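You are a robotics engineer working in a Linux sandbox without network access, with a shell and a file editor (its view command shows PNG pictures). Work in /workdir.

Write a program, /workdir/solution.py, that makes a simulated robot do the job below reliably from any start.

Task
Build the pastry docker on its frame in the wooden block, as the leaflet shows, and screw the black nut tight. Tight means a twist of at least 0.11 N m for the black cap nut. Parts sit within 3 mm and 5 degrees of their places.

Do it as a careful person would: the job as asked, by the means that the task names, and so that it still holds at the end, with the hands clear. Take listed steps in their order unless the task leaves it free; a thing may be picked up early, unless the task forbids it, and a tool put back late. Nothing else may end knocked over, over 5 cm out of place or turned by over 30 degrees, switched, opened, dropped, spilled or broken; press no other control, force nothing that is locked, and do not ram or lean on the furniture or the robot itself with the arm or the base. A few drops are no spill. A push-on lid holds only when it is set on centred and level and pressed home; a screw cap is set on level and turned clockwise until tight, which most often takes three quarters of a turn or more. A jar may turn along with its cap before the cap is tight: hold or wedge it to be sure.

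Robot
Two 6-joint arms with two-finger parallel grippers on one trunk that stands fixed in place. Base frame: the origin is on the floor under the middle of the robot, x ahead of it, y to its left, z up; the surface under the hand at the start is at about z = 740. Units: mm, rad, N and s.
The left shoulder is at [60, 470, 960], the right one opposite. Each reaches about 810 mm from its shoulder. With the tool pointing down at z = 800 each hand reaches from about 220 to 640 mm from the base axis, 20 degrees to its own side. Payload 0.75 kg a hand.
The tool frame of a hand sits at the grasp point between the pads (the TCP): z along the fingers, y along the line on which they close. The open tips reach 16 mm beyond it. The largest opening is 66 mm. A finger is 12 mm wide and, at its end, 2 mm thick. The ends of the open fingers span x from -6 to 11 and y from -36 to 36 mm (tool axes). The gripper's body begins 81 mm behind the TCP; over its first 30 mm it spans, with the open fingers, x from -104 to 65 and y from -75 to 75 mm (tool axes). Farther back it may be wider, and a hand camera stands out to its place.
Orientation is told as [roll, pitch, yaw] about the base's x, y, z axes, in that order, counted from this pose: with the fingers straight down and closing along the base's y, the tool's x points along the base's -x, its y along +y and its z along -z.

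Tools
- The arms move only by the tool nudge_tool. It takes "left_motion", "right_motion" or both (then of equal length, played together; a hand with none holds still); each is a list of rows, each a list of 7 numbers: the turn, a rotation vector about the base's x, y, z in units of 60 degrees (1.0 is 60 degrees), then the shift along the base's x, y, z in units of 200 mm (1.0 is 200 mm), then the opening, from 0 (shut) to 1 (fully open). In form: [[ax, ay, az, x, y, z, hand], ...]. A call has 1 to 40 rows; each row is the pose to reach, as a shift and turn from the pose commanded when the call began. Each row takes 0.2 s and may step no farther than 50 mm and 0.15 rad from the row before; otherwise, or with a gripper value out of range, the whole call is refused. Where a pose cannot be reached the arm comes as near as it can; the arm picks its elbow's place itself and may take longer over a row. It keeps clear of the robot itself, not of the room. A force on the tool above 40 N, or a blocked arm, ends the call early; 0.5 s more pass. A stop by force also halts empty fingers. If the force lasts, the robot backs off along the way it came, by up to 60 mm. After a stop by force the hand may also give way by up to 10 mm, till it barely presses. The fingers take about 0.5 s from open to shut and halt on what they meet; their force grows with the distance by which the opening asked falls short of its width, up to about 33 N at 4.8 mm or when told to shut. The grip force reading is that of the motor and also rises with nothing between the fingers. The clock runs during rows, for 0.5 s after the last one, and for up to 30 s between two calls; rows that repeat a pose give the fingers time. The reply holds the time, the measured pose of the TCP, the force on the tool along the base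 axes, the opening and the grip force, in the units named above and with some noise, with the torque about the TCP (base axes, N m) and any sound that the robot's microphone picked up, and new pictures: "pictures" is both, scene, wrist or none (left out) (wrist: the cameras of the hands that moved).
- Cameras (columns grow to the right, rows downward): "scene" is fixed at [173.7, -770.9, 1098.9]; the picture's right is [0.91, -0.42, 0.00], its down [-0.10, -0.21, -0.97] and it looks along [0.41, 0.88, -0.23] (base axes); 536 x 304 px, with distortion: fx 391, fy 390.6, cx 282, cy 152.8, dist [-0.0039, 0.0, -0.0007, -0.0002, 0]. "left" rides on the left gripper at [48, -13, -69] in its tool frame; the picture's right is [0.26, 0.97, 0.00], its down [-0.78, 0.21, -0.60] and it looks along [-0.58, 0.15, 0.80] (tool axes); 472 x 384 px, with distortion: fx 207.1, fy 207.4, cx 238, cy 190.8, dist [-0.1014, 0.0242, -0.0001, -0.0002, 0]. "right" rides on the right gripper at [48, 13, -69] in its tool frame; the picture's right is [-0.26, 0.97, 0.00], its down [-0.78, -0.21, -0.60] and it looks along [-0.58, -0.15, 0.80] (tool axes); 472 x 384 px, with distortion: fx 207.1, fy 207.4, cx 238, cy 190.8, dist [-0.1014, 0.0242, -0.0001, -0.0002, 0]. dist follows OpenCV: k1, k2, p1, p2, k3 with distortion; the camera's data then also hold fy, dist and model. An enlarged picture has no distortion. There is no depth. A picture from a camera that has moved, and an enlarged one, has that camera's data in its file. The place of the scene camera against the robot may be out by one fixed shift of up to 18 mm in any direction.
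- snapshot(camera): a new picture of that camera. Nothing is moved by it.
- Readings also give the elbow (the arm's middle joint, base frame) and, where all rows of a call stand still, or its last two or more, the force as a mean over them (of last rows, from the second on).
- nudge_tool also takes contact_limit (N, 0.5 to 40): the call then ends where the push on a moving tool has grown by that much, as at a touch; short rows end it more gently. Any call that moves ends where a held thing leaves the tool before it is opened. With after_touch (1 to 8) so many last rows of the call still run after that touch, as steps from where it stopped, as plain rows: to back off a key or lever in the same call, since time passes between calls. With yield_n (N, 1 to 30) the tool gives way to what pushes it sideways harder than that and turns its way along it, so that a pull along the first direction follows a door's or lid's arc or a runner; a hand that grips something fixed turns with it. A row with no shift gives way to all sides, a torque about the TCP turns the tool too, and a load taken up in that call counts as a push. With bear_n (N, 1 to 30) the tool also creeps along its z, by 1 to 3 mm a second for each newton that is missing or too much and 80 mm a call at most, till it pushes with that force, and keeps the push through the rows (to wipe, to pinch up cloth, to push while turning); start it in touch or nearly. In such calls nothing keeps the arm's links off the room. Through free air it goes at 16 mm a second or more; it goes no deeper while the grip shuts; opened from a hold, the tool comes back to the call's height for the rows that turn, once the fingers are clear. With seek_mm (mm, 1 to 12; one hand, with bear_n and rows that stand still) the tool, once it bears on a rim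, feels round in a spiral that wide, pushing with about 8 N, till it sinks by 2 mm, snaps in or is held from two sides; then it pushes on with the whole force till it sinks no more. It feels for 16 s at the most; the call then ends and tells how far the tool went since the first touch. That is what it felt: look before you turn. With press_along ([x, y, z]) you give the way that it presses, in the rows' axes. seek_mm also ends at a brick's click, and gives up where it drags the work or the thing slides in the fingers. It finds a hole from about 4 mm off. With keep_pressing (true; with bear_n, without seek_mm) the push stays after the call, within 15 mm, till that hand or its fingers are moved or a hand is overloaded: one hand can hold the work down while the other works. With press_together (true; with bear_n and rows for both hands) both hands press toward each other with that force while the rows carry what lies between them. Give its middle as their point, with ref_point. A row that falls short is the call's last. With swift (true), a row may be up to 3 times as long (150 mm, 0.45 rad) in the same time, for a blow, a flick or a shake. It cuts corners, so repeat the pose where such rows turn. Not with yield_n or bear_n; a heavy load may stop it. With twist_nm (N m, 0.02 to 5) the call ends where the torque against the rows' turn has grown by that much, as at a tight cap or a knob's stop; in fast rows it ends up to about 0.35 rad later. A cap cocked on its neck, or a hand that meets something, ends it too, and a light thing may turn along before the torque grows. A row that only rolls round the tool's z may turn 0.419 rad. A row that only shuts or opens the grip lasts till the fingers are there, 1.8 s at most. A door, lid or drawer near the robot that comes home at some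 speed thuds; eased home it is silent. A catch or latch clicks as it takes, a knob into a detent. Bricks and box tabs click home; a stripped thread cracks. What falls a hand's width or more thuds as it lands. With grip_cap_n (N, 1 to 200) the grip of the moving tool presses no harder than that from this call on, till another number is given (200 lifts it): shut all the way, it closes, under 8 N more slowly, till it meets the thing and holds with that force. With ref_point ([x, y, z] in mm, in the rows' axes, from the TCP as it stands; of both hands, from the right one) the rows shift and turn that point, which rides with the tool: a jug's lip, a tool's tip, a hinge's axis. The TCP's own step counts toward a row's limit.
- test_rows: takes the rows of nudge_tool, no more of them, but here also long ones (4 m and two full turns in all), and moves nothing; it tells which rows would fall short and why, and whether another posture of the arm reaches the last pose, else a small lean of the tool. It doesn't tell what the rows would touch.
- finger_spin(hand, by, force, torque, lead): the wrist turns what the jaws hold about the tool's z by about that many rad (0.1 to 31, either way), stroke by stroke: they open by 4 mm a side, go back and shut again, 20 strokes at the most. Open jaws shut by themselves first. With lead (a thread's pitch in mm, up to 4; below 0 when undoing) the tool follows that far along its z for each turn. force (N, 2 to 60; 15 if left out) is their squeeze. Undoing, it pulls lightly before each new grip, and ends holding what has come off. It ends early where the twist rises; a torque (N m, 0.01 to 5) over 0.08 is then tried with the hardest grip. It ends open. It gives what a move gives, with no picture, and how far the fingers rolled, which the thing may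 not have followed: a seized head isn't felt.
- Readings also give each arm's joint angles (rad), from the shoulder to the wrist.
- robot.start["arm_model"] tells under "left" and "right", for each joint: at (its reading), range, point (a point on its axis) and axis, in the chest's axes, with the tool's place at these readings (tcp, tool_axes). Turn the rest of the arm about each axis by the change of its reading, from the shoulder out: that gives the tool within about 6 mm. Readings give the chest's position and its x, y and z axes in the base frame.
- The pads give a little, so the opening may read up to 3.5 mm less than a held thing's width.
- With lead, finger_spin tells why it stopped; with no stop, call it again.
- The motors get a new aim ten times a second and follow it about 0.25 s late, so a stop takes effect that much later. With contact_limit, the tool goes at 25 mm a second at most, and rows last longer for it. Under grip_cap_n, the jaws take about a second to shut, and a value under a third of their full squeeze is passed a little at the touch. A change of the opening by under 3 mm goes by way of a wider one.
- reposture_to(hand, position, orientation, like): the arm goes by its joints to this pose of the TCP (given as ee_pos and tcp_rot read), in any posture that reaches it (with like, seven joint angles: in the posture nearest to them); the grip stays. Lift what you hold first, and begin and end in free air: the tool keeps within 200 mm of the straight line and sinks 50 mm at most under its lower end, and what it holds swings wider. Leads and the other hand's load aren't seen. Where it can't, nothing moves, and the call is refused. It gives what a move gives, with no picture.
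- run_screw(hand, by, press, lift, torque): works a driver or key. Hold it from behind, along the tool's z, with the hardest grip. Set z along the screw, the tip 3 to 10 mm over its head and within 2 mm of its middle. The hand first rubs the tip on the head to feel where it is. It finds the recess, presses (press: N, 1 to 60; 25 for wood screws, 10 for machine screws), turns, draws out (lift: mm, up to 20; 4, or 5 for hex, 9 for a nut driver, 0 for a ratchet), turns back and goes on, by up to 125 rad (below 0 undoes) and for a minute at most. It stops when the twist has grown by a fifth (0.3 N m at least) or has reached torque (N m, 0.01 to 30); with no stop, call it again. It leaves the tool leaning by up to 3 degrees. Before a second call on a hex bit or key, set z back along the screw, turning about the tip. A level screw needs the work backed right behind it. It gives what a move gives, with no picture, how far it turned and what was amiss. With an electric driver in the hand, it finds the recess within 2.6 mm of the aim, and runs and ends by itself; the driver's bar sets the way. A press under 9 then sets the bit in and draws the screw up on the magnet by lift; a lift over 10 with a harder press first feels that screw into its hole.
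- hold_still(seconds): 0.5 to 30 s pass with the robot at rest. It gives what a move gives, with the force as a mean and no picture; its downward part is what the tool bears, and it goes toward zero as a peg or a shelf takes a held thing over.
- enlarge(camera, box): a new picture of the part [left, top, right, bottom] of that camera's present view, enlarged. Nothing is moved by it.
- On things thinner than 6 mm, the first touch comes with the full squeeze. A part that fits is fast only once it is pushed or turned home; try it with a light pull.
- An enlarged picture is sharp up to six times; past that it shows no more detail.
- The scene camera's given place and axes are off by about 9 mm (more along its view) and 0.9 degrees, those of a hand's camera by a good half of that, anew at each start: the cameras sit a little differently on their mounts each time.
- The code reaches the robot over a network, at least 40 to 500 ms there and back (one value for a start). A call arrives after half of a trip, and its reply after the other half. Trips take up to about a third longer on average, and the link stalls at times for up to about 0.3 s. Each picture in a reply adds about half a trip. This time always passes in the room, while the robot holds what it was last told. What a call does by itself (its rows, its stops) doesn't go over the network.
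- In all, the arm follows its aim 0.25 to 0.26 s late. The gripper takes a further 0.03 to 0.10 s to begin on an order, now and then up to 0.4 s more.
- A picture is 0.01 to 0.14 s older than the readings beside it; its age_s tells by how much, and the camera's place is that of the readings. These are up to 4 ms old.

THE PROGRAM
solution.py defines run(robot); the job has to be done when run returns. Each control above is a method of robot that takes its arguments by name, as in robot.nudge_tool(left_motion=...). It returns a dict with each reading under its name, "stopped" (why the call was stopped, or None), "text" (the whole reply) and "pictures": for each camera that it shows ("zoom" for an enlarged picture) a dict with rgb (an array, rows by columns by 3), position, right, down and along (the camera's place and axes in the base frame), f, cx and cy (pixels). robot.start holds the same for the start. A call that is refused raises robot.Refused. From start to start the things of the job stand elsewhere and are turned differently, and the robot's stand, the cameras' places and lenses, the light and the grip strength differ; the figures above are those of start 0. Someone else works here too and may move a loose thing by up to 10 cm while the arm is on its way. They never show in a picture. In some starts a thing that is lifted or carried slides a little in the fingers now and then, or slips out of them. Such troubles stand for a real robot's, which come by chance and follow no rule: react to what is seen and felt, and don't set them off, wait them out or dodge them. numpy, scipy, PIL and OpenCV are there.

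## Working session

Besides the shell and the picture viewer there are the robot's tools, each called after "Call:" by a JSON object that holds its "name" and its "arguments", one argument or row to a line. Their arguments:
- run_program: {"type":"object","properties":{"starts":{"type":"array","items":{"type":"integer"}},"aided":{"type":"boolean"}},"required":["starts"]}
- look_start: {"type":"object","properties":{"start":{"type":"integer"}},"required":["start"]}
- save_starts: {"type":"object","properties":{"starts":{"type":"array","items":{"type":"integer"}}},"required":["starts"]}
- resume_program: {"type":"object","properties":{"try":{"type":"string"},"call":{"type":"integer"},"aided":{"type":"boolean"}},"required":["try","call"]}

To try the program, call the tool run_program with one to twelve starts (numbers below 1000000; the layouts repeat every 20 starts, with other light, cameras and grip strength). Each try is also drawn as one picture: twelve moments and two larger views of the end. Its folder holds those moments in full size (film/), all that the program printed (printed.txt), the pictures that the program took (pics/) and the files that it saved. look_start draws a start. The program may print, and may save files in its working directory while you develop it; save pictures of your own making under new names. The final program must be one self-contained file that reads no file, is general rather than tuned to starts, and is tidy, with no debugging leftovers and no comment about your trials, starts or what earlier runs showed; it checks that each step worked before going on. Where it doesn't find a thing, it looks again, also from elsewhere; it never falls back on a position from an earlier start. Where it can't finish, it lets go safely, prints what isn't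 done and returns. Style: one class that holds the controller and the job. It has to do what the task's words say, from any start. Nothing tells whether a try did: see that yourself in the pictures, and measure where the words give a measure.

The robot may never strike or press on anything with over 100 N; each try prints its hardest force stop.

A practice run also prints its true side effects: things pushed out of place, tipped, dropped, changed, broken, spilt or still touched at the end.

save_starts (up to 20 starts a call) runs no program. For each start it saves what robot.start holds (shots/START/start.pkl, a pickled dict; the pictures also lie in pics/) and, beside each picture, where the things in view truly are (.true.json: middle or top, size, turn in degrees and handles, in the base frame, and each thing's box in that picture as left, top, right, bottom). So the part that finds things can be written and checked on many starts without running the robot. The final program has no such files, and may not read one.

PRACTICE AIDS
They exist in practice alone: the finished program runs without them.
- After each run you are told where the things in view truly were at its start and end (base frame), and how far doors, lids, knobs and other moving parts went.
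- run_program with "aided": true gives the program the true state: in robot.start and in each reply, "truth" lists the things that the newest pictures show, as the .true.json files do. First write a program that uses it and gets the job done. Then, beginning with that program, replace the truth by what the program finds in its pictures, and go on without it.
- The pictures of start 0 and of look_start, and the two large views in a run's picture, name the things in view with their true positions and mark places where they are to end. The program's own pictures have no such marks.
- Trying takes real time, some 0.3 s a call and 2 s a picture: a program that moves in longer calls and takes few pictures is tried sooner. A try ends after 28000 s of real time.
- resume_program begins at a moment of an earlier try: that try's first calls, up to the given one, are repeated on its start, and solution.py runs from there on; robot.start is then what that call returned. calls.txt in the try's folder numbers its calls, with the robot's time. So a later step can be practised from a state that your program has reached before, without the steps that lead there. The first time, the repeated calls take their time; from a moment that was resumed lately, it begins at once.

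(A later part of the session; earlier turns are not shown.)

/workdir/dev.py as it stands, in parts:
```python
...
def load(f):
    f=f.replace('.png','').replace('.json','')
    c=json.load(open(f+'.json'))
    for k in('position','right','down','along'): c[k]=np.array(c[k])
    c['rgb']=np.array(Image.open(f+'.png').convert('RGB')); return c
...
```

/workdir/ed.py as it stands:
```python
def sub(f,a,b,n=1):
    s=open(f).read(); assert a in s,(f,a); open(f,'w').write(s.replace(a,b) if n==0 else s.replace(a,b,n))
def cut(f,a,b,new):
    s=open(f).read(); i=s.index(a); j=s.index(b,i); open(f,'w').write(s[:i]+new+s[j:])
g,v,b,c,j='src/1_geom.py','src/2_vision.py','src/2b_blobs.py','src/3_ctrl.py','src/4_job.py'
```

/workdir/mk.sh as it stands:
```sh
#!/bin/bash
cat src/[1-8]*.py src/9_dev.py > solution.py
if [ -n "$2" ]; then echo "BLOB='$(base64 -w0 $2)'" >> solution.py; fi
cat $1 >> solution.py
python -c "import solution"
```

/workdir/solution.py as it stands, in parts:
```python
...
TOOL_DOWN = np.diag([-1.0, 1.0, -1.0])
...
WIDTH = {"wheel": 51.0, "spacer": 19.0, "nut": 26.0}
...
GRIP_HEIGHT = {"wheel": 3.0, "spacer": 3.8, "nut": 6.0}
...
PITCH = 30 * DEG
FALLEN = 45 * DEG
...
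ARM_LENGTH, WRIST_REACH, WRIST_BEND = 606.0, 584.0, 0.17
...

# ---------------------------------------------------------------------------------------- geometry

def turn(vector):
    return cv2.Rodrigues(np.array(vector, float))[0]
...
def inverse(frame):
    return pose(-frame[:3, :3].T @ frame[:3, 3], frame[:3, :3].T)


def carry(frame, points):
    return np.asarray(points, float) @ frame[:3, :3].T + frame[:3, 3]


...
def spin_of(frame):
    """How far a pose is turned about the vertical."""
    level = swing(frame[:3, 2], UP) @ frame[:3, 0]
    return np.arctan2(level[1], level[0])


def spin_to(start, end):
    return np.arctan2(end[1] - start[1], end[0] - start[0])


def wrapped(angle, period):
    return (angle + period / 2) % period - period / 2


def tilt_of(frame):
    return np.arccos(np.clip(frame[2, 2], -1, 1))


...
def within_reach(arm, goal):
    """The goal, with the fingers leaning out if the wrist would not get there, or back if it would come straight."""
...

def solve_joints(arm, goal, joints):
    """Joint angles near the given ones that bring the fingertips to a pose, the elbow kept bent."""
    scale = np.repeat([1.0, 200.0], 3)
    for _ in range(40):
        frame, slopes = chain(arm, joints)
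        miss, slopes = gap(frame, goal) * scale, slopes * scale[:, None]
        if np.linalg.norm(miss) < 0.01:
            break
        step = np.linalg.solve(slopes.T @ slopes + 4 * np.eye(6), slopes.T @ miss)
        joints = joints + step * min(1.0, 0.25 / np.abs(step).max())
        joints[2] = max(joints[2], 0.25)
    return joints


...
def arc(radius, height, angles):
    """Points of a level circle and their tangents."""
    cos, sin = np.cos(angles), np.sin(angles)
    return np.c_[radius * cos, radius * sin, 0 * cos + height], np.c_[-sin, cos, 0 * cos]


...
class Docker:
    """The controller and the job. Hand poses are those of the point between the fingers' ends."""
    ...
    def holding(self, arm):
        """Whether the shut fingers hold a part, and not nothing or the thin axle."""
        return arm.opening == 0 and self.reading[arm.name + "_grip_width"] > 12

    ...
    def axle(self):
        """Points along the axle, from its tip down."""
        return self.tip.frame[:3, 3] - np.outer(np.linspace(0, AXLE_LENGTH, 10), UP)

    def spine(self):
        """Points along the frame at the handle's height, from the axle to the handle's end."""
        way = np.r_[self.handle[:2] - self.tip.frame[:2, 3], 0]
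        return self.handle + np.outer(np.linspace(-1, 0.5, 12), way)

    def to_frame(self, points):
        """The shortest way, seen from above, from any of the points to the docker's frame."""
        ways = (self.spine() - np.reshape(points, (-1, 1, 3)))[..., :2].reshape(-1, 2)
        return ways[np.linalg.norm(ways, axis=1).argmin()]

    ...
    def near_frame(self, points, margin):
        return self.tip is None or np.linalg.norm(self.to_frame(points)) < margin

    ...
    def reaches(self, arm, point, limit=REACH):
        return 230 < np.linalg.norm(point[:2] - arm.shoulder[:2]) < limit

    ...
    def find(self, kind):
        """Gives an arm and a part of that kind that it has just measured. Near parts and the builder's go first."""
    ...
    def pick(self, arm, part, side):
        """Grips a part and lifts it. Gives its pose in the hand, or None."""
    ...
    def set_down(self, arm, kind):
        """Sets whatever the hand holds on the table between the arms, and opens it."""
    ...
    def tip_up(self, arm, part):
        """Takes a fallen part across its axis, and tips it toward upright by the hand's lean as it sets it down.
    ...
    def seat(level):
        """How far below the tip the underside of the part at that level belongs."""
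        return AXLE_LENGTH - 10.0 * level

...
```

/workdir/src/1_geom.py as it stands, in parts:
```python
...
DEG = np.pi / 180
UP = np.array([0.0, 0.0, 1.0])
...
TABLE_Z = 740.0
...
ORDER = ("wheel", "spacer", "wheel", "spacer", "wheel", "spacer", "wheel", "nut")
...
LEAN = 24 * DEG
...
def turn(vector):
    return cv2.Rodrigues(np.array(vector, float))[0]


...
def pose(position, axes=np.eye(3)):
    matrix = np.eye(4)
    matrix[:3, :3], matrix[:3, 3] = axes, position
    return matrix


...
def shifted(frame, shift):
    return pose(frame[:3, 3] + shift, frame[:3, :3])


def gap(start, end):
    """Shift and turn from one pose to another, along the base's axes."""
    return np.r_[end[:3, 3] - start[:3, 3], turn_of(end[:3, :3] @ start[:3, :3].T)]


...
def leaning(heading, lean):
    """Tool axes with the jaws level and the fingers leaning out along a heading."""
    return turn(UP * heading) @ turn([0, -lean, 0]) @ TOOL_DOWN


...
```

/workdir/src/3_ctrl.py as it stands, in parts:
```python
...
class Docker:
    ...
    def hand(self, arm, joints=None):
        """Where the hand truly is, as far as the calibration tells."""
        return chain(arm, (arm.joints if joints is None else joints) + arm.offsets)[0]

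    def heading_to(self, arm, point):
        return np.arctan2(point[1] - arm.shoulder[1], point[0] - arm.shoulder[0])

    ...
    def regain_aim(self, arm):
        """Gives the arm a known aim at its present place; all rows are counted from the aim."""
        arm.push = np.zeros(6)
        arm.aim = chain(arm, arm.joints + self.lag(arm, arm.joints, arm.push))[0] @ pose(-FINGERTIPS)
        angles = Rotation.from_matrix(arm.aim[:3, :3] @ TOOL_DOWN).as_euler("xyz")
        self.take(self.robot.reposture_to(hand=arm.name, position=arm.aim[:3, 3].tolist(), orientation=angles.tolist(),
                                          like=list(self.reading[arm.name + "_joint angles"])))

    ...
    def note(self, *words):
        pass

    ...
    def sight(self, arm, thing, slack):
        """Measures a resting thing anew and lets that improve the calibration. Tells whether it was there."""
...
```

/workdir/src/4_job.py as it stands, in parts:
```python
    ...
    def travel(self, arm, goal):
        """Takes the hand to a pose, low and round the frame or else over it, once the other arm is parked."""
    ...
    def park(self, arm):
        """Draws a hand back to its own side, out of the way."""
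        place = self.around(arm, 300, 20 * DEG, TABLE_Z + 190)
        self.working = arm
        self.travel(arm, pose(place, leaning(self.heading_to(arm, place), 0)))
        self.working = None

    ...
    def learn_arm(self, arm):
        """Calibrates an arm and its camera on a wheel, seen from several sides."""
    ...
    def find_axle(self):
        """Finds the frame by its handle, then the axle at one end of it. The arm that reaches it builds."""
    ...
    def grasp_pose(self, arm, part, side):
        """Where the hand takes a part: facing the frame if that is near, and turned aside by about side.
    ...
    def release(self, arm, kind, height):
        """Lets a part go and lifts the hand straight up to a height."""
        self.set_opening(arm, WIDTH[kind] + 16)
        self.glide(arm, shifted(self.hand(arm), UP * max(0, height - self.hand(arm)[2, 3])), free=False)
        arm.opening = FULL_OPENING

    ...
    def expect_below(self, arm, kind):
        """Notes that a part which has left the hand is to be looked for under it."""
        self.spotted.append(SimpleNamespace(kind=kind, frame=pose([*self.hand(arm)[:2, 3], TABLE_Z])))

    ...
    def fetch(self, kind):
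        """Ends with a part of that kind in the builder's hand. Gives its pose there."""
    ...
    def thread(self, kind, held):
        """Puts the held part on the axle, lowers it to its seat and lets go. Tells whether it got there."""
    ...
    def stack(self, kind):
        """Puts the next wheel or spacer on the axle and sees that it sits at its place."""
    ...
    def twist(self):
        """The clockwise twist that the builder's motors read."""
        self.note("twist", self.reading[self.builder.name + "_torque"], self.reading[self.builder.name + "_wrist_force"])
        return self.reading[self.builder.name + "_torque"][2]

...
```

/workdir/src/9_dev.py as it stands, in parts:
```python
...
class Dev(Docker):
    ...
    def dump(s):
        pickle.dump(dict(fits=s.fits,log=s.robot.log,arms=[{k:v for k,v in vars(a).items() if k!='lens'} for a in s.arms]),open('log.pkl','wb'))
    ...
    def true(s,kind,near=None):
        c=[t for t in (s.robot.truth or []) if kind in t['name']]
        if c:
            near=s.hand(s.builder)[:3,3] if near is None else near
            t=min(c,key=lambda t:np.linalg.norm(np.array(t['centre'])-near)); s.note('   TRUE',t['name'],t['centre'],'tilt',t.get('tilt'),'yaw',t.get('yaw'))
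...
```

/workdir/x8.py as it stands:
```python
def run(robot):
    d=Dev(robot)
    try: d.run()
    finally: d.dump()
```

View /tmp/m.png

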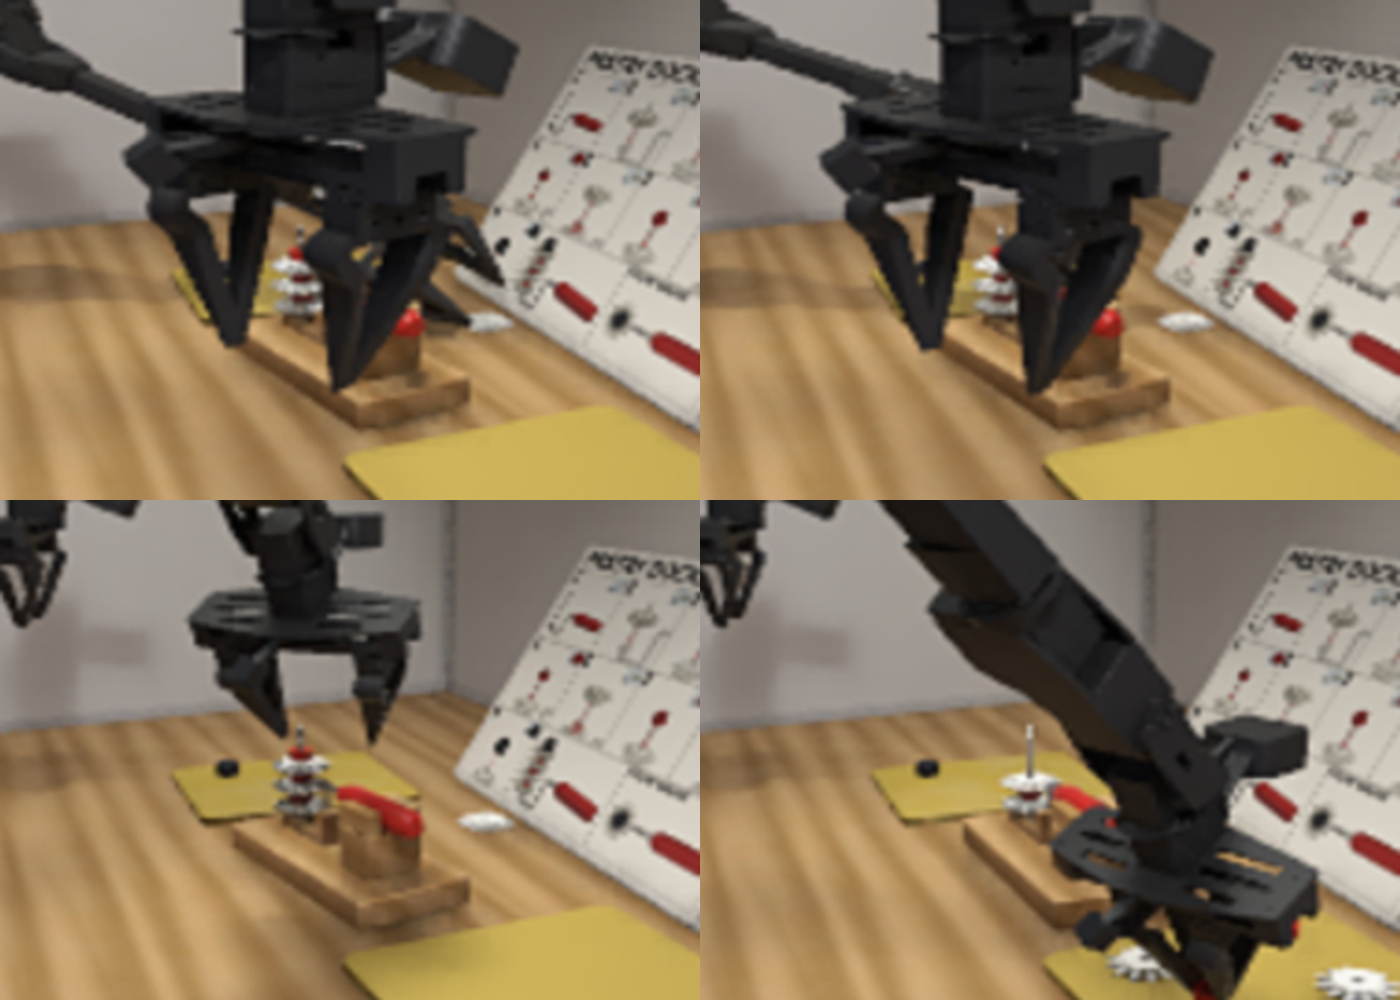

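```bash
cd /workdir; cat > x15.py <<'E'
PL=[(690,67),(700,95),(696,55)]
class Far(Dev):
    only=None
    def scan(s,arm,point,distance):
        v,f=super().scan(arm,point,distance)
        if s.only is not None:
            ok=lambda p: np.linalg.norm(p.frame[:2,3]-s.only[:2])<90 and p.frame[0,3]>590 or p.frame[0,3]<450
            s.spotted=[p for p in s.spotted if ok(p)]; f=[p for p in f if ok(p)]
        return v,f
    def glide(s,arm,*goals,**k):
        r=super().glide(arm,*goals,**k)
        if s.trace:
            h=s.hand(arm); s.note('   glide',goals[-1][:3,3],'miss',gap(goals[-1],h)[:3],'lean',float(np.degrees(np.arccos(-h[2,2]))),'elbow',float(arm.joints[2]),'F',s.reading[arm.name+'_wrist_force'])
        return r
    trace=False
    def draw_in(s,arm,part):
        s.draws+=1
        if s.draws>2: raise KeyError('draws')
        s.note('DRAW',part.frame[:3,3]); s.trace=True
        try: super().draw_in(arm,part)
        finally: s.trace=False
    def put_far(s,arm,p):
        h=s.heading_to(arm,p); out=turn(UP*h)[:,0]; r=np.linalg.norm((p-arm.shoulder)[:2]); q=p-out*max(0,r-700)
        g=s.grasp_pose(arm,SimpleNamespace(kind='nut',frame=pose(q)),0)
        s.travel(arm,shifted(g,UP*45)); s.glide(arm,shifted(g,UP*3),pace=8,free=False); s.release(arm,'wheel',TABLE_Z+50)
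        arm.opening=4.; e=24
        s.glide(arm,shifted(g,UP*35-out*(e+14))); s.glide(arm,shifted(g,UP*3-out*(e+14))); s.glide(arm,shifted(g,UP*3+out*(max(0,r-700)-e)),pace=5,free=False); s.glide(arm,shifted(g,UP*45-out*40),free=False); arm.opening=66.
        s.park(arm); s.spotted=[]; s.only=p; s.note('FAR',p)
    def build(s):
        for arm in s.arms: s.regain_aim(arm)
        for arm in (s.helper,s.builder): s.learn_arm(arm)
        s.find_axle(); s.draws=0
        s.fetch('wheel')
        for p in PL:
            s.put_far(s.builder,np.array([*p,TABLE_Z+0.])); s.draws=0
            s.fetch('wheel'); s.note('GOT')
def run(robot):
    d=Far(robot)
    try: d.run()
    finally: d.dump()
E
./mk.sh x15.py; grep -n "def note\|def seen\|self.note" src/3_ctrl.py | head
```

```text
116:            self.note("settle", miss[:3], miss[3:] / DEG)
177:    def note(self, *words):
180:    def seen(self, view, kind, frame, score):
233:        self.note("calibration", fit.x / DEG, "rms", float(np.sqrt(np.mean(fit.fun ** 2))))
```

Call:
{"name": "run_program", "arguments": {
  "starts": [84],
  "aided": true
}}

```text
start 84: the program ran to its end; ended at 153 s after 77 calls; force stops 0; side effects: none; picture: runs/036_start84/film.png
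truly, at the start (base frame, mm): spiked wheel middle [507.0, 217.0, 754.0], turned -94.0 degrees; red spacer middle [627.0, -182.0, 754.0], turned -90.0 degrees; spiked wheel middle [512.0, -192.0, 754.0], turned -78.0 degrees; red spacer middle [619.0, 205.0, 754.0], turned -94.0 degrees; spiked wheel middle [620.0, 292.0, 754.0], turned -74.0 degrees; red spacer middle [507.0, -280.0, 754.0], turned -90.0 degrees; spiked wheel middle [617.0, -272.0, 754.0], turned -83.0 degrees; black cap nut middle [515.0, 305.0, 757.0], turned -94.0 degrees; docker frame middle [536.0, -13.0, 817.0], turned -90.0 degrees; yellow cutting board middle [567.0, -232.0, 744.0], turned -90.0 degrees; wooden assembly block middle [536.0, 0.0, 783.0], turned -90.0 degrees; yellow cutting board middle [567.0, 253.0, 744.0], turned -94.0 degrees
truly, at the end (base frame, mm): spiked wheel middle [644.0, 7.0, 745.0], turned -95.0 degrees; red spacer middle [627.0, -182.0, 754.0], turned -90.0 degrees; spiked wheel middle [512.0, -192.0, 754.0], turned -78.0 degrees; red spacer middle [507.0, -280.0, 754.0], turned -90.0 degrees; spiked wheel middle [617.0, -272.0, 754.0], turned -83.0 degrees; yellow cutting board middle [567.0, 253.0, 744.0], turned -94.0 degrees; yellow cutting board middle [567.0, -232.0, 744.0], turned -90.0 degrees; docker frame middle [534.0, -13.0, 817.0], turned -88.0 degrees
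Not done: a wheel lies under or behind the frame, where the hand has no room. Still to fit: wheel, spacer, wheel, spacer, wheel, spacer, wheel, nut.
```

```bash
cd /workdir; tail -25 runs/036_start84/log.txt | cut -c1-200; ls runs/036_start84/film
```

```text
[48 86s] seen wheel [516.11 222.73 748.79] axis [-0.03  0.02] score 0.8
[48 86s]    TRUE spiked wheel [507.0, 217.0, 754.0] tilt 0 yaw -94.0
[48 86s] calibration [ 0.    0.19 -0.31 -2.06 -1.63  0.88  0.08 -0.31  0.02] rms 0.69
[49 88s] settle [-1.68  1.17 -0.78] [ 0.28  0.21 -0.01]
[50 90s] settle [-0.31 -0.41  0.18] [-0.08 -0.16 -0.12]
[53 92s] seen wheel [517.22 223.27 774.11] axis [-0.95 -1.3 ] score 0.69
[53 92s]    TRUE spiked wheel [507.0, 218.0, 779.0] tilt 2 yaw -94.0
[53 92s] held [ 3.96 -0.09  0.52] axis [-0.4  -0.03 -0.92] width 49.9
[62 118s] FAR [690.  67. 740.]
[64 122s] scan [('wheel', [634.0, 298.0]), ('spacer', [634.0, 208.0]), ('nut', [527.0, 312.0])]
[66 126s] scan [('wheel', [662.0, 76.0]), ('spacer', [643.0, 210.0])]
[68 130s] scan [('wheel', [663.0, 82.0]), ('spacer', [632.0, 214.0])]
[69 130s] seen wheel [666.51  80.43 739.9 ] axis [-0.09 -0.06] score 0.66
[69 130s]    TRUE spiked wheel [655.0, 73.0, 745.0] tilt 0 yaw -96.0
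[69 130s] calibration [ 0.    0.2  -0.31 -2.05 -1.62  0.9   0.07 -0.3   0.02] rms 0.67
[69 130s] DRAW [666.46  80.4  739.89]
[70 136s]    glide [658.89  85.26 778.89] miss [ 1.   -0.74  2.48] lean 37.96 elbow 0.75 F [-0.1, -0.5, 1.0]
[71 136s] seen wheel [659.12  77.97 747.34] axis [0.11 2.09] score 0.04
[71 136s]    TRUE spiked wheel [644.0, 7.0, 745.0] tilt 0 yaw -95.0
[73 141s] scan [('wheel', [652.0, 17.0]), ('spacer', [632.0, 214.0])]
[75 145s] scan [('wheel', [653.0, 16.0])]
[76 145s] seen wheel [656.76  14.19 740.32] axis [-0.11  0.04] score 0.65
[76 145s]    TRUE spiked wheel [644.0, 7.0, 745.0] tilt 0 yaw -95.0
[76 145s] calibration [ 0.    0.2  -0.32 -2.05 -1.62  0.93  0.06 -0.3   0.02] rms 0.66
[76 145s] DRAW [656.73  14.2  740.24]
00_0s.png
01_13s.png
02_28s.png
03_41s.png
04_56s.png
05_68s.png
06_86s.png
07_98s.png
08_110s.png
09_126s.png
10_145s.png
11_153s.png
```

View /workdir/runs/036_start84/film.png

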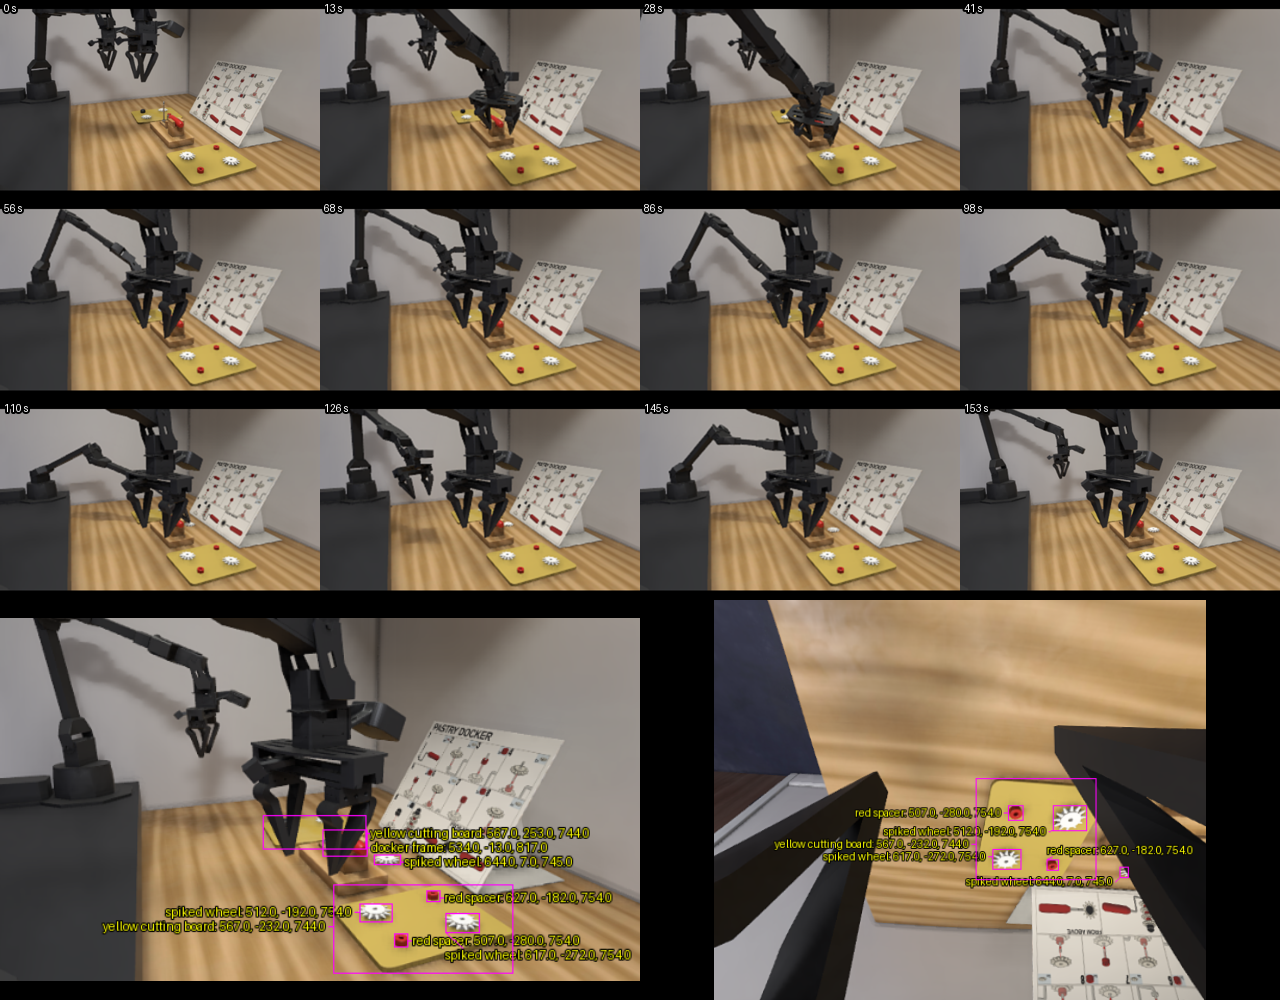

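```bash
cd /workdir; python - <<'E'
from ed import *
cut('x15.py','    def put_far','    def build','''    def put_far(s,arm,p):
        global WRIST_REACH
        keep,WRIST_REACH=WRIST_REACH,599.
        h=s.heading_to(arm,p)-np.sign(arm.shoulder[1])*8*DEG; s.trace=True
        g=pose(p+turn(UP*h)@[5,0,12],leaning(h,LEAN))
        s.travel(arm,shifted(g,UP*35)); s.glide(arm,g,pace=8,free=False); s.release(arm,'wheel',TABLE_Z+60); s.trace=False
        WRIST_REACH=keep
        s.park(arm); s.spotted=[]; s.only=p; s.note('FAR',p)
''')
E
./mk.sh x15.py
```

```text
(no output)
```

Call:
{"name": "run_program", "arguments": {
  "starts": [84],
  "aided": true
}}

```text
start 84: the program ran to its end; ended at 398 s after 182 calls; force stops 0; side effects: none; picture: runs/037_start84/film.png
truly, at the start (base frame, mm): spiked wheel middle [507.0, 217.0, 754.0], turned -94.0 degrees; red spacer middle [627.0, -182.0, 754.0], turned -90.0 degrees; spiked wheel middle [512.0, -192.0, 754.0], turned -78.0 degrees; red spacer middle [619.0, 205.0, 754.0], turned -94.0 degrees; spiked wheel middle [620.0, 292.0, 754.0], turned -74.0 degrees; red spacer middle [507.0, -280.0, 754.0], turned -90.0 degrees; spiked wheel middle [617.0, -272.0, 754.0], turned -83.0 degrees; black cap nut middle [515.0, 305.0, 757.0], turned -94.0 degrees; docker frame middle [536.0, -13.0, 817.0], turned -90.0 degrees; yellow cutting board middle [567.0, -232.0, 744.0], turned -90.0 degrees; wooden assembly block middle [536.0, 0.0, 783.0], turned -90.0 degrees; yellow cutting board middle [567.0, 253.0, 744.0], turned -94.0 degrees
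truly, at the end (base frame, mm): spiked wheel middle [515.0, 138.0, 745.0], turned 166.0 degrees; red spacer middle [627.0, -182.0, 754.0], turned -90.0 degrees; spiked wheel middle [512.0, -192.0, 754.0], turned -78.0 degrees; red spacer middle [619.0, 205.0, 754.0], turned -94.0 degrees; spiked wheel middle [620.0, 292.0, 754.0], turned -74.0 degrees; red spacer middle [507.0, -280.0, 754.0], turned -90.0 degrees; spiked wheel middle [617.0, -272.0, 754.0], turned -83.0 degrees; yellow cutting board middle [567.0, 253.0, 744.0], turned -94.0 degrees; yellow cutting board middle [567.0, -232.0, 744.0], turned -90.0 degrees; docker frame middle [531.0, -8.0, 817.0], turned -86.0 degrees; wooden assembly block middle [530.0, 5.0, 783.0], turned -85.0 degrees
Not done: no wheel was found within reach. Still to fit: wheel, spacer, wheel, spacer, wheel, spacer, wheel, nut.
```

```bash
cd /workdir; grep -E "glide|FAR|DRAW|GOT|TRUE|STOPPED|nudge_tool:" runs/037_start84/log.txt | sed -n '/glide/,$p' | cut -c1-170 | head -50
```

```text
[53 97s]    glide [693.8   63.75 787.  ] miss [1.59 0.23 8.92] lean 47.83 elbow 0.54 F [-1.0, 0.5, 1.5]
  [54] nudge_tool: left hand out of reach, approached as far as the arm can: row 5 (row 5: joint 2 at its end (1 is at the shoulder); short by 5.0 mm and 0.0 rad)
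[55 99s]    glide [693.8   63.75 752.  ] miss [-1.11  1.3  35.41] lean 47.31 elbow 0.56 F [-4.3, 2.3, -0.5]
[57 102s]    glide [693.94  64.19 800.  ] miss [-1.64  1.63 -7.15] lean 47.08 elbow 0.57 F [4.6, -2.2, -2.5]
[58 108s] FAR [690.  67. 740.]
[63 116s]    TRUE spiked wheel [670.0, 65.0, 745.0] tilt 0 yaw -100.0
[63 116s] DRAW [681.92  72.24 740.89]
[64 121s]    glide [674.34  77.08 779.89] miss [ 0.04 -1.02  1.87] lean 43.16 elbow 0.72 F [-5.7, 2.9, 0.5]
[65 121s]    TRUE spiked wheel [670.0, 65.0, 745.0] tilt 0 yaw -100.0
[66 124s]    glide [673.36  76.37 762.3 ] miss [-0.38  0.44  0.73] lean 43.92 elbow 0.76 F [3.0, -1.8, 0.4]
[67 132s]    glide [626.17 106.53 749.3 ] miss [-1.09  0.29 -2.49] lean 25.42 elbow 0.76 F [8.0, -4.2, -1.7]
[68 133s]    glide [626.17 106.53 786.3 ] miss [-0.83  0.67 -3.23] lean 25.11 elbow 0.74 F [-0.4, 0.7, -1.0]
[71 137s]    TRUE spiked wheel [657.0, 74.0, 745.0] tilt 0 yaw -96.0
[71 137s] DRAW [668.87  80.46 741.23]
[72 144s]    glide [661.29  85.31 780.23] miss [-0.66 -0.69 -0.11] lean 37.72 elbow 0.73 F [-6.1, 3.1, 1.9]
[73 144s]    TRUE spiked wheel [657.0, 74.0, 745.0] tilt 0 yaw -96.0
[74 146s]    glide [659.63  86.25 763.11] miss [-0.77 -0.93  0.96] lean 37.41 elbow 0.74 F [-5.6, 3.9, 0.7]
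[75 152s]    glide [626.68 107.32 750.11] miss [-1.45  2.03 -4.55] lean 25.08 elbow 0.75 F [1.8, -0.9, -1.0]
[76 153s]    glide [626.68 107.32 787.11] miss [-1.62  1.21 -5.  ] lean 24.96 elbow 0.74 F [0.1, -0.5, -2.0]
[79 157s]    TRUE spiked wheel [652.0, 79.0, 745.0] tilt 0 yaw -95.0
[82 165s]    TRUE spiked wheel [652.0, 79.0, 745.0] tilt 0 yaw -95.0
[86 171s]    TRUE spiked wheel [652.0, 80.0, 767.0] tilt 1 yaw -95.0
[93 186s]    TRUE spiked wheel [355.0, -7.0, 745.0] tilt 0 yaw -117.0
[96 194s]    TRUE spiked wheel [355.0, -7.0, 745.0] tilt 0 yaw -117.0
[100 198s]    TRUE spiked wheel [356.0, -7.0, 769.0] tilt 2 yaw -117.0
[100 198s] GOT
  [101] STOPPED nudge_tool stopped in row 14 (left hand): the held thing left the tool; the commanded pose is now the measured one
  [101] nudge_tool: stopped in row 14 (left hand): the held thing left the tool; the commanded pose is now the measured one
[102 204s]    glide [703.92  91.9  787.  ] miss [-184.85  -53.91   98.03] lean 22.96 elbow 0.95 F [-2.5, 2.6, -0.7]
  [104] nudge_tool: left hand out of reach, approached as far as the arm can: row 27 (row 27: joint 2 at its end (1 is at the shoulder); short by 10.0 mm and 0.035 rad)
[105 213s]    glide [703.92  91.9  752.  ] miss [-27.19  -5.86  16.26] lean 38.12 elbow 0.54 F [-3.8, 2.1, 0.5]
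[107 216s]    glide [676.83  86.04 800.  ] miss [-0.54 -0.52 -0.66] lean 38.05 elbow 0.54 F [3.4, -2.8, -1.6]
[108 222s] FAR [700.  95. 740.]
```

```bash
cd /workdir; cp -r src src_035; sed -n 44,58p src/1_geom.py; sed -n 16,26p src/4_job.py; sed -n '/def grasp_pose/,/def check_held/p;/def fetch/,/stacking/p' src/4_job.py
```

```text
JOINTS = [0, 1, 3, 4, 5, 6]
FRICTION = np.array([0.0046, 0.0135, 0.007, 0.0025, 0.003, 0.005])
FINGERTIPS = np.array([3.4, 0.0, 16.0])
FULL_OPENING = 66.0
ARM_LENGTH, WRIST_REACH, WRIST_BEND = 606.0, 584.0, 0.17

# The fingers' usual lean and how far from the shoulder they work with it; then, leaning farther out,
# how far they can still grip a part, and how far they can touch it.
LEAN = 24 * DEG
REACH, GRIP_REACH, FAR_REACH = 675.0, 700.0, 765.0

# The corners of the box that the bulk of the gripper's body fills, from the fingers' ends.
BODY = np.array([[-95.0, -63.0, -300.0], [50.0, 63.0, -109.0]])


        return ways[np.linalg.norm(ways, axis=1).argmin()]

    def with_room(self, arm, goals, kind):
        """Tells at which of the poses the gripper keeps off the frame. There has to be one."""
        frame = np.array([carry(inverse(within_reach(arm, goal)), np.r_[self.axle(), self.spine()]) for goal in goals])
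        free = ~((BODY[0] < frame) & (frame < BODY[1])).all(2).any(1)
        if not free.any() or self.near_frame(goals[0][:3, 3], 20):
            raise RuntimeError(f"a {kind} lies under or behind the frame, where the hand has no room")
        return free

    def near_frame(self, points, margin):
    def grasp_pose(self, arm, part, side):
        """Where the hand takes a part: facing the frame if that is near, and turned aside by about side.

        On a wheel the fingers meet two opposite spikes."""
        place = part.frame[:3, 3]
        heading = self.heading_to(arm, place)
        if self.near_frame(place, 95):
            toward = spin_to((0, 0), self.to_frame(place))
            heading += np.clip(wrapped(toward - heading, 2 * np.pi), -1, 1)
            side /= 2
        heading += side
        if part.kind == "wheel":
            heading += wrapped(spin_of(part.frame) - heading, PITCH)
        beyond = 1.0 if part.kind == "nut" else 3.0
        return pose(place + turn(UP * heading) @ [beyond, 0, GRIP_HEIGHT[part.kind]], leaning(heading, LEAN))

    def pick(self, arm, part, side):
        """Grips a part and lifts it. Gives its pose in the hand, or None."""
        arm.opening = min(FULL_OPENING, WIDTH[part.kind] + 22)
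        self.travel(arm, shifted(self.grasp_pose(arm, part, side), UP * 40))
        self.glide(arm, shifted(self.grasp_pose(arm, part, side), UP * 7))
        if not self.sight(arm, part, 5):
            return None
        grasp = self.grasp_pose(arm, part, side)
        self.settle(arm, grasp, (1.6, 1.2), 4)
        if np.abs(gap(self.hand(arm), grasp)[:3]).max() > 3.5:
            return None
        held = inverse(self.hand(arm)) @ part.frame
        held[1, 3] = 0
        self.set_opening(arm, 0)
        self.glide(arm, shifted(self.hand(arm), UP * 25), free=False)
        return self.check_held(arm, part.kind, held)

    def check_held(self, arm, kind, held, askew=10 * DEG):
    def fetch(self, kind):
        """Ends with a part of that kind in the builder's hand. Gives its pose there."""
        misses = draws = 0
        for _ in range(16):
            if self.knocks > 3:
                raise RuntimeError(f"something keeps blocking the way to a {kind}")
            arm, part = self.find(kind)
            if tilt_of(part.frame) > FALLEN:
                self.tip_up(arm, part)
            elif not self.reaches(arm, part.frame[:3, 3], GRIP_REACH + 8 * draws):
                self.draw_in(arm, part)
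                draws += 1
            else:
                near = self.reaches(arm, part.frame[:3, 3])
                sides = DEG * np.array([0, 0, 35, -35, 65, -65] if near else [0, 25, -25])
                sides = sides[self.with_room(arm, [self.grasp_pose(arm, part, side) for side in sides], kind)]
                held = self.pick(arm, part, sides[misses % len(sides)])
                if held is not None and arm is self.builder:
                    return held
                misses = 0 if self.holding(arm) else misses + 1
                self.set_down(arm, kind)
        raise RuntimeError(f"a {kind} could not be picked up")

    # ---- stacking
```

```bash
cd /workdir; python - <<'E'
from ed import *
cut(g,"# The fingers' usual lean","\n\n# ------",'''# The fingers' usual lean and how far from the shoulder they work with it; then the same at full stretch.
LEAN, REACH = 24 * DEG, 675.0
FAR_LEAN, FAR_REACH = 49 * DEG, 770.0

# The gripper's wide rail and its core, each as two corners of a box, from the fingers' ends.
BODY = np.array([[[-40.0, -75.0, -130.0], [35.0, 75.0, -90.0]], [[-100.0, -35.0, -300.0], [50.0, 35.0, -90.0]]])
''')
sub(g,"def solve_joints(",'''def reaching(arm, place, heading):
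    """The hand pose at a place with the jaws level, leaning along a heading as far as the wrist's reach asks.

    Low down, the end of the shoulder's range shortens that reach."""
    for lean in np.arange(LEAN, 65 * DEG, 0.5 * DEG):
        goal = pose(place, leaning(heading, lean))
        wrist = carry(goal, arm.wrist) - arm.shoulder
        if np.linalg.norm(wrist) < min(WRIST_REACH, ARM_LENGTH - 2 + 0.32 * wrist[2]):
            break
    return goal


def solve_joints(''')
cut(j,"    def with_room","    def near_frame",'''    def room(self, arm, goal):
        """How far the gripper's body stays from the frame and its wheels at a pose; less if it has to lean far."""
        goal = within_reach(arm, goal)
        rims = [self.tip.frame[:3, 3] + arc(WIDTH["wheel"] / 2, 5 - self.seat(level), np.arange(12) * PITCH)[0]
                for level in range(0, self.level, 2)]
        points = carry(inverse(goal), np.concatenate([self.axle(), self.spine() + 10 * UP, *rims]))[:, None]
        outside = np.maximum(BODY[:, 0] - points, points - BODY[:, 1]).max(2)
        return min(outside.min(), 3 * (FAR_LEAN - tilt_of(goal[:3, :3] @ TOOL_DOWN)) / DEG)

    def with_room(self, arm, goals, kind):
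        """Tells at which of the poses the gripper has room enough, or else the most."""
        rooms = np.array([self.room(arm, goal) for goal in goals])
        if rooms.max() < -20 or self.near_frame(goals[0][:3, 3], 20):
            raise RuntimeError(f"a {kind} lies under the frame or too far behind it, where the hand has no room")
        return rooms > min(rooms.max(), 8) - 3

''')
cut(j,"    def grasp_pose","    def pick",'''    def grasp_pose(self, arm, part, side):
        """Where the hand takes a part: facing the frame if that is close ahead, and turned aside by about side.

        On a wheel the fingers meet two opposite spikes, or two of the near ones if it lies far out."""
        place, beyond = part.frame[:3, 3], 1.0 if part.kind == "nut" else 3.0
        heading = self.heading_to(arm, place)
        toward = wrapped(spin_to((0, 0), self.to_frame(place)) - heading, 2 * np.pi)
        heading += np.clip(toward, -1, 1) + side / 2 if self.near_frame(place, 95) and abs(toward) < 100 * DEG else side
        if part.kind == "wheel" and self.reaches(arm, place):
            heading += wrapped(spin_of(part.frame) - heading, PITCH)
        elif part.kind == "wheel":
            heading += wrapped(spin_of(part.frame) - heading, PITCH / 2)
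            beyond = 4.5 - WIDTH["wheel"] / 2 * np.cos(PITCH + abs(wrapped(spin_of(part.frame) - heading, PITCH)))
        grasp = reaching(arm, place + turn(UP * heading) @ [beyond, 0, GRIP_HEIGHT[part.kind]], heading)
        return shifted(grasp, UP * 5 * (np.cos(LEAN) + grasp[2, 2]))

''')
sub(j,"self.glide(arm, shifted(self.grasp_pose(arm, part, side), UP * 7))","self.glide(arm, shifted(self.grasp_pose(arm, part, side), UP * (7 if self.reaches(arm, part.frame[:3, 3]) else 20)))")
cut(j,"    def draw_in","    # ---- stacking",'''    def fetch(self, kind):
        """Ends with a part of that kind squarely in the builder's hand. Gives its pose there."""
        misses = 0
        for _ in range(16):
            if self.knocks > 3:
                raise RuntimeError(f"something keeps blocking the way to a {kind}")
            arm, part = self.find(kind)
            if tilt_of(part.frame) > FALLEN:
                self.tip_up(arm, part)
                continue
            sides = DEG * np.array([0, 0, 30, -30, 60, -60, 15, -15, 45, -45])
            sides = sides[self.with_room(arm, [self.grasp_pose(arm, part, side) for side in sides], kind)]
            held = self.pick(arm, part, sides[misses % len(sides)])
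            if held is not None and arm is self.builder and np.linalg.norm(held[:3, 3]) < 11:
                return held
            misses = 0 if self.holding(arm) else misses + 1
            self.set_down(arm, kind)
        raise RuntimeError(f"a {kind} could not be picked up")

''')
sub(j,'''        self.travel(arm, shifted(self.grasp_pose(arm, part, side), UP * 40))
        self.glide(arm, shifted(self.grasp_pose(arm, part, side), UP * (7 if self.reaches(arm, part.frame[:3, 3]) else 20)))
''','''        grasp = self.grasp_pose(arm, part, side)
        self.travel(arm, shifted(grasp, UP * 40))
        self.glide(arm, shifted(grasp, UP * (7 if self.reaches(arm, part.frame[:3, 3]) else 20)))
''')
E
./mk.sh x8.py; cat > roommap.py <<'E'
from solution import *
class R: start=pickle.load(open('shots/4/start.pkl','rb'))
d=Docker(R); d.tip=SimpleNamespace(frame=pose([536,64.5,865.5])); d.handle=np.array([536,-50.,818]); d.level=int(__import__('sys').argv[1])
kind=__import__('sys').argv[2]
sides=DEG*np.array([0,30,-30,60,-60,15,-15,45,-45])
xs=range(430,711,20)
print('     '+''.join('%9d'%x for x in xs))
for y in range(170,-171,-20):
    row=''
    for x in xs:
        if 470<x<605 and abs(y)<120: row+='        #'; continue
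        arm=d.arms[0] if y>-5 else d.arms[1]
        part=SimpleNamespace(kind=kind,frame=pose([x,y,740.],turn(UP*0.1)))
        gs=[d.grasp_pose(arm,part,s) for s in sides]; r=np.array([d.room(arm,q) for q in gs])
        k=np.argmax(r>min(r.max(),8)-3)
        row+='%9s'%('-' if r.max()<-20 else '%d/%d/%d'%(min(r[k],9),round(sides[k]/DEG),np.degrees(np.arccos(-gs[k][2,2]))))
    print('%5d'%y+row)
E
python roommap.py 6 wheel
```

```text
           430      450      470      490      510      530      550      570      590      610      630      650      670      690      710
  170   9/0/24   9/0/24   9/0/24   9/0/24   9/0/24   9/0/24   9/0/24   9/0/24   9/0/24   9/0/24   9/0/24   9/0/24   9/0/24   9/0/28   9/0/33
  150   9/0/24   9/0/24   9/0/24   9/0/24   9/0/24   9/0/24   9/0/24   9/0/24 9/-30/24   7/0/24   9/0/24   9/0/26   9/0/25   9/0/30   9/0/36
  130   9/0/24   9/0/24   9/0/24   9/0/24   9/0/24   7/0/24   5/0/24   5/0/24   9/0/24 8/-30/24 9/-30/26   6/0/24   9/0/28   9/0/33   9/0/39
  110   9/0/24   9/0/24   9/0/24        #        #        #        #        #        # 9/-60/41 4/-30/29 9/-30/29 9/-30/36 9/-30/43   9/0/43
   90   9/0/24   9/0/24   9/0/24        #        #        #        #        #        #-7/-30/27 9/-30/34 9/-30/44 9/-15/39 9/-15/42   0/0/49
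   70   9/0/24   9/0/24   6/0/24        #        #        #        #        #        # 0/-30/31 4/-30/38-3/-15/36 9/-15/43   1/0/47        -
   50   9/0/24   9/0/24   8/0/24        #        #        #        #        #        #-8/-30/35-5/-30/43 -16/0/38 0/-15/49 -19/0/59        -
   30   9/0/24   9/0/24   9/0/24        #        #        #        #        #        #-19/-30/39-17/-15/37 -18/0/42 -18/0/51        -        -
   10   9/0/24   9/0/24   9/0/24        #        #        #        #        #        #-18/30/46-18/-15/42-18/-15/52 -19/0/64        -        -
  -10   9/0/24   9/0/24   9/0/24        #        #        #        #        #        #-18/30/40-16/30/54-12/15/53        -        -        -
  -30   9/0/24   9/0/24   9/0/24        #        #        #        #        #        #-14/-30/40-14/30/43 -5/15/44 -19/0/48 -18/0/64        -
  -50   9/0/24   9/0/24   9/0/24        #        #        #        #        #        #-16/30/32-12/30/39 -7/30/51  0/15/49  -9/0/52        -
  -70   9/0/24   9/0/24   9/0/24        #        #        #        #        #        #  3/45/41 -4/30/35  9/30/43  5/15/43   9/0/44 -18/0/64
  -90   9/0/24   9/0/24   9/0/24        #        #        #        #        #        # -7/30/30  3/30/31  9/30/39  9/15/39   9/0/40   0/0/49
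 -110   9/0/24   9/0/24   9/0/24        #        #        #        #        #        #  0/30/26  9/30/34  9/30/35   5/0/31   9/0/37   9/0/43
 -130   9/0/24   9/0/24   9/0/24   9/0/24   9/0/24   9/0/24   9/0/24   5/0/24  9/30/24  7/30/24  9/30/30   9/0/24   9/0/28   9/0/34   9/0/41
 -150   9/0/24   9/0/24   9/0/24   9/0/24   9/0/24   9/0/24   9/0/24   9/0/24  9/30/24  9/30/24   9/0/24   9/0/26   9/0/26   9/0/32   9/0/38
 -170   9/0/24   9/0/24   9/0/24   9/0/24   9/0/24   9/0/24   9/0/24   9/0/24   8/0/24   9/0/24   9/0/24   9/0/24   9/0/24   9/0/29   9/0/35
```

```bash
cd /workdir; python - <<'E'
from ed import *
sub(j,"[0, 0, 30, -30, 60, -60, 15, -15, 45, -45]","[0, 0, 15, -15, 30, -30, 45, -45, 60, -60]")
sub(j,"rooms.max() < -20","rooms.max() < -13")
E
cat > x15.py <<'E'
PL=[(692,68),(660,75),(705,100),(630,95),(680,55),(650,110),(712,140),(625,70)]
class Far(Dev):
    only=None; force=False; trace=False
    def reaches(s,arm,point,limit=REACH):
        return False if s.force and limit==REACH else super().reaches(arm,point,limit)
    def glide(s,arm,*goals,**k):
        r=super().glide(arm,*goals,**k)
        if s.trace:
            h=s.hand(arm); s.note('   glide',goals[-1][:3,3],'miss',gap(goals[-1],h)[:3],'lean',float(np.degrees(np.arccos(-h[2,2]))),'F',s.reading[arm.name+'_wrist_force'])
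        return r
    def pick(s,arm,part,side):
        if part.frame[0,3]>595 and abs(part.frame[1,3])<150:
            s.note('FARPICK',part.frame[:3,3],float(side/DEG),'room',float(s.room(arm,s.grasp_pose(arm,part,side)))); s.trace=True
        r=super().pick(arm,part,side)
        if s.trace: s.note('FARRESULT',s.holding(arm),s.reading[arm.name+'_grip_width']); s.true('block')
        s.trace=False; return r
    def put_far(s,p):
        arm=s.builder if p[1]>0 else s.helper
        s.set_down(s.builder,'wheel')
        for _ in range(3):
            place=s.spotted[-1].frame[:3,3]
            part=[q for q in s.scan(arm,place,190)[1] if q.kind=='wheel'][0]; s.sight(arm,part,14)
            s.force=True; s.pick(arm,part,0)
            if s.holding(arm): break
            s.force=False; s.note('HARNESS miss'); s.set_down(arm,'wheel')
        fake=SimpleNamespace(kind='wheel',frame=pose(p+[10,6*np.sign(p[1]),0]))
        gs=[s.grasp_pose(arm,fake,k*DEG) for k in (0,15,-15,30,-30)]; s.force=False
        g=max(gs,key=lambda q:min(8,s.room(arm,q)))
        s.travel(arm,shifted(g,UP*35))
        if s.holding(arm): s.glide(arm,shifted(g,UP*2),pace=8,free=False)
        s.release(arm,'wheel',TABLE_Z+60)
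        s.park(arm); s.spotted=[]; s.expect_below(arm,'wheel'); s.spotted[-1].frame=pose(p); s.note('FAR',p)
    def build(s):
        for arm in s.arms: s.regain_aim(arm)
        for arm in (s.helper,s.builder): s.learn_arm(arm)
        s.find_axle()
        for kind in ORDER[:6]:
            s.stack(kind); s.level+=1
        held=s.fetch('wheel')
        k=int(abs(s.robot.start['left_ee_pos'][0])*10)
        for n in range(4):
            p=np.array([*PL[(k+n)%len(PL)],TABLE_Z+0.])
            if n==2: p[1]=-p[1]-15
            s.put_far(p)
            held=s.fetch('wheel'); s.note('GOT')
        s.note('THREADED',s.thread('wheel',held))
def run(robot):
    d=Far(robot)
    try: d.run()
    finally: d.dump()
E
./mk.sh x15.py
```

```text
(no output)
```

Call:
{"name": "run_program", "arguments": {
  "starts": [84,3],
  "aided": true
}}

```text
start 84: the program ran to its end; ended at 701 s after 393 calls; force stops 0; side effects: none; picture: runs/038_start84/film.png
truly, at the start (base frame, mm): spiked wheel middle [507.0, 217.0, 754.0], turned -94.0 degrees; red spacer middle [627.0, -182.0, 754.0], turned -90.0 degrees; spiked wheel middle [512.0, -192.0, 754.0], turned -78.0 degrees; red spacer middle [619.0, 205.0, 754.0], turned -94.0 degrees; spiked wheel middle [620.0, 292.0, 754.0], turned -74.0 degrees; red spacer middle [507.0, -280.0, 754.0], turned -90.0 degrees; spiked wheel middle [617.0, -272.0, 754.0], turned -83.0 degrees; black cap nut middle [515.0, 305.0, 757.0], turned -94.0 degrees; docker frame middle [536.0, -13.0, 817.0], turned -90.0 degrees; yellow cutting board middle [567.0, -232.0, 744.0], turned -90.0 degrees; wooden assembly block middle [536.0, 0.0, 783.0], turned -90.0 degrees; yellow cutting board middle [567.0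, 253.0, 744.0], turned -94.0 degrees
truly, at the end (base frame, mm): spiked wheel middle [535.0, 66.0, 789.0], turned -120.0 degrees; red spacer middle [535.0, 66.0, 839.0], turned -66.0 degrees; spiked wheel middle [535.0, 66.0, 829.0], turned -59.0 degrees; spiked wheel middle [535.0, 66.0, 809.0], turned -121.0 degrees; spiked wheel middle [648.0, 29.0, 745.0], turned 49.0 degrees; yellow cutting board middle [567.0, 253.0, 744.0], turned -94.0 degrees; yellow cutting board middle [567.0, -232.0, 744.0], turned -90.0 degrees; docker frame middle [536.0, -13.0, 817.0], turned -90.0 degrees; wooden assembly block middle [536.0, 0.0, 783.0], turned -90.0 degrees
Not done: a wheel lies under the frame or too far behind it, where the hand has no room. Still to fit: wheel, nut.

start 3: the program ran to its end; ended at 1002 s after 519 calls; force stops 0; side effects: none; picture: runs/038_start3/film.png
truly, at the start (base frame, mm): spiked wheel middle [508.0, 210.0, 754.0], turned -90.0 degrees; red spacer middle [648.0, -198.0, 754.0], turned -99.0 degrees; spiked wheel middle [533.0, -190.0, 754.0], turned -87.0 degrees; red spacer middle [621.0, 205.0, 754.0], turned -90.0 degrees; spiked wheel middle [616.0, 292.0, 754.0], turned -70.0 degrees; red spacer middle [515.0, -277.0, 754.0], turned -99.0 degrees; spiked wheel middle [625.0, -286.0, 754.0], turned -92.0 degrees; black cap nut middle [511.0, 298.0, 757.0], turned -90.0 degrees; docker frame middle [536.0, -13.0, 817.0], turned -90.0 degrees; wooden assembly block middle [536.0, 0.0, 783.0], turned -90.0 degrees; yellow cutting board middle [581.0, -238.0, 744.0], turned -99.0 degrees; yellow cutting board middle [566.0, 250.0, 744.0], turned -90.0 degrees
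truly, at the end (base frame, mm): spiked wheel middle [532.0, 65.0, 789.0], turned -119.0 degrees; red spacer middle [532.0, 64.0, 839.0], turned -69.0 degrees; spiked wheel middle [532.0, 65.0, 829.0], turned -120.0 degrees; spiked wheel middle [532.0, 64.0, 809.0], turned -120.0 degrees; red spacer middle [532.0, 64.0, 819.0], turned -67.0 degrees; spiked wheel middle [532.0, 65.0, 849.0], turned 119.0 degrees; black cap nut middle [511.0, 298.0, 757.0], turned -90.0 degrees; yellow cutting board middle [566.0, 250.0, 744.0], turned -90.0 degrees; yellow cutting board middle [581.0, -238.0, 744.0], turned -99.0 degrees; docker frame middle [534.0, -14.0, 817.0], turned -89.0 degrees; wooden assembly block middle [533.0, -1.0, 783.0], turned -89.0 degrees
The docker is built and its nut is tight.
```

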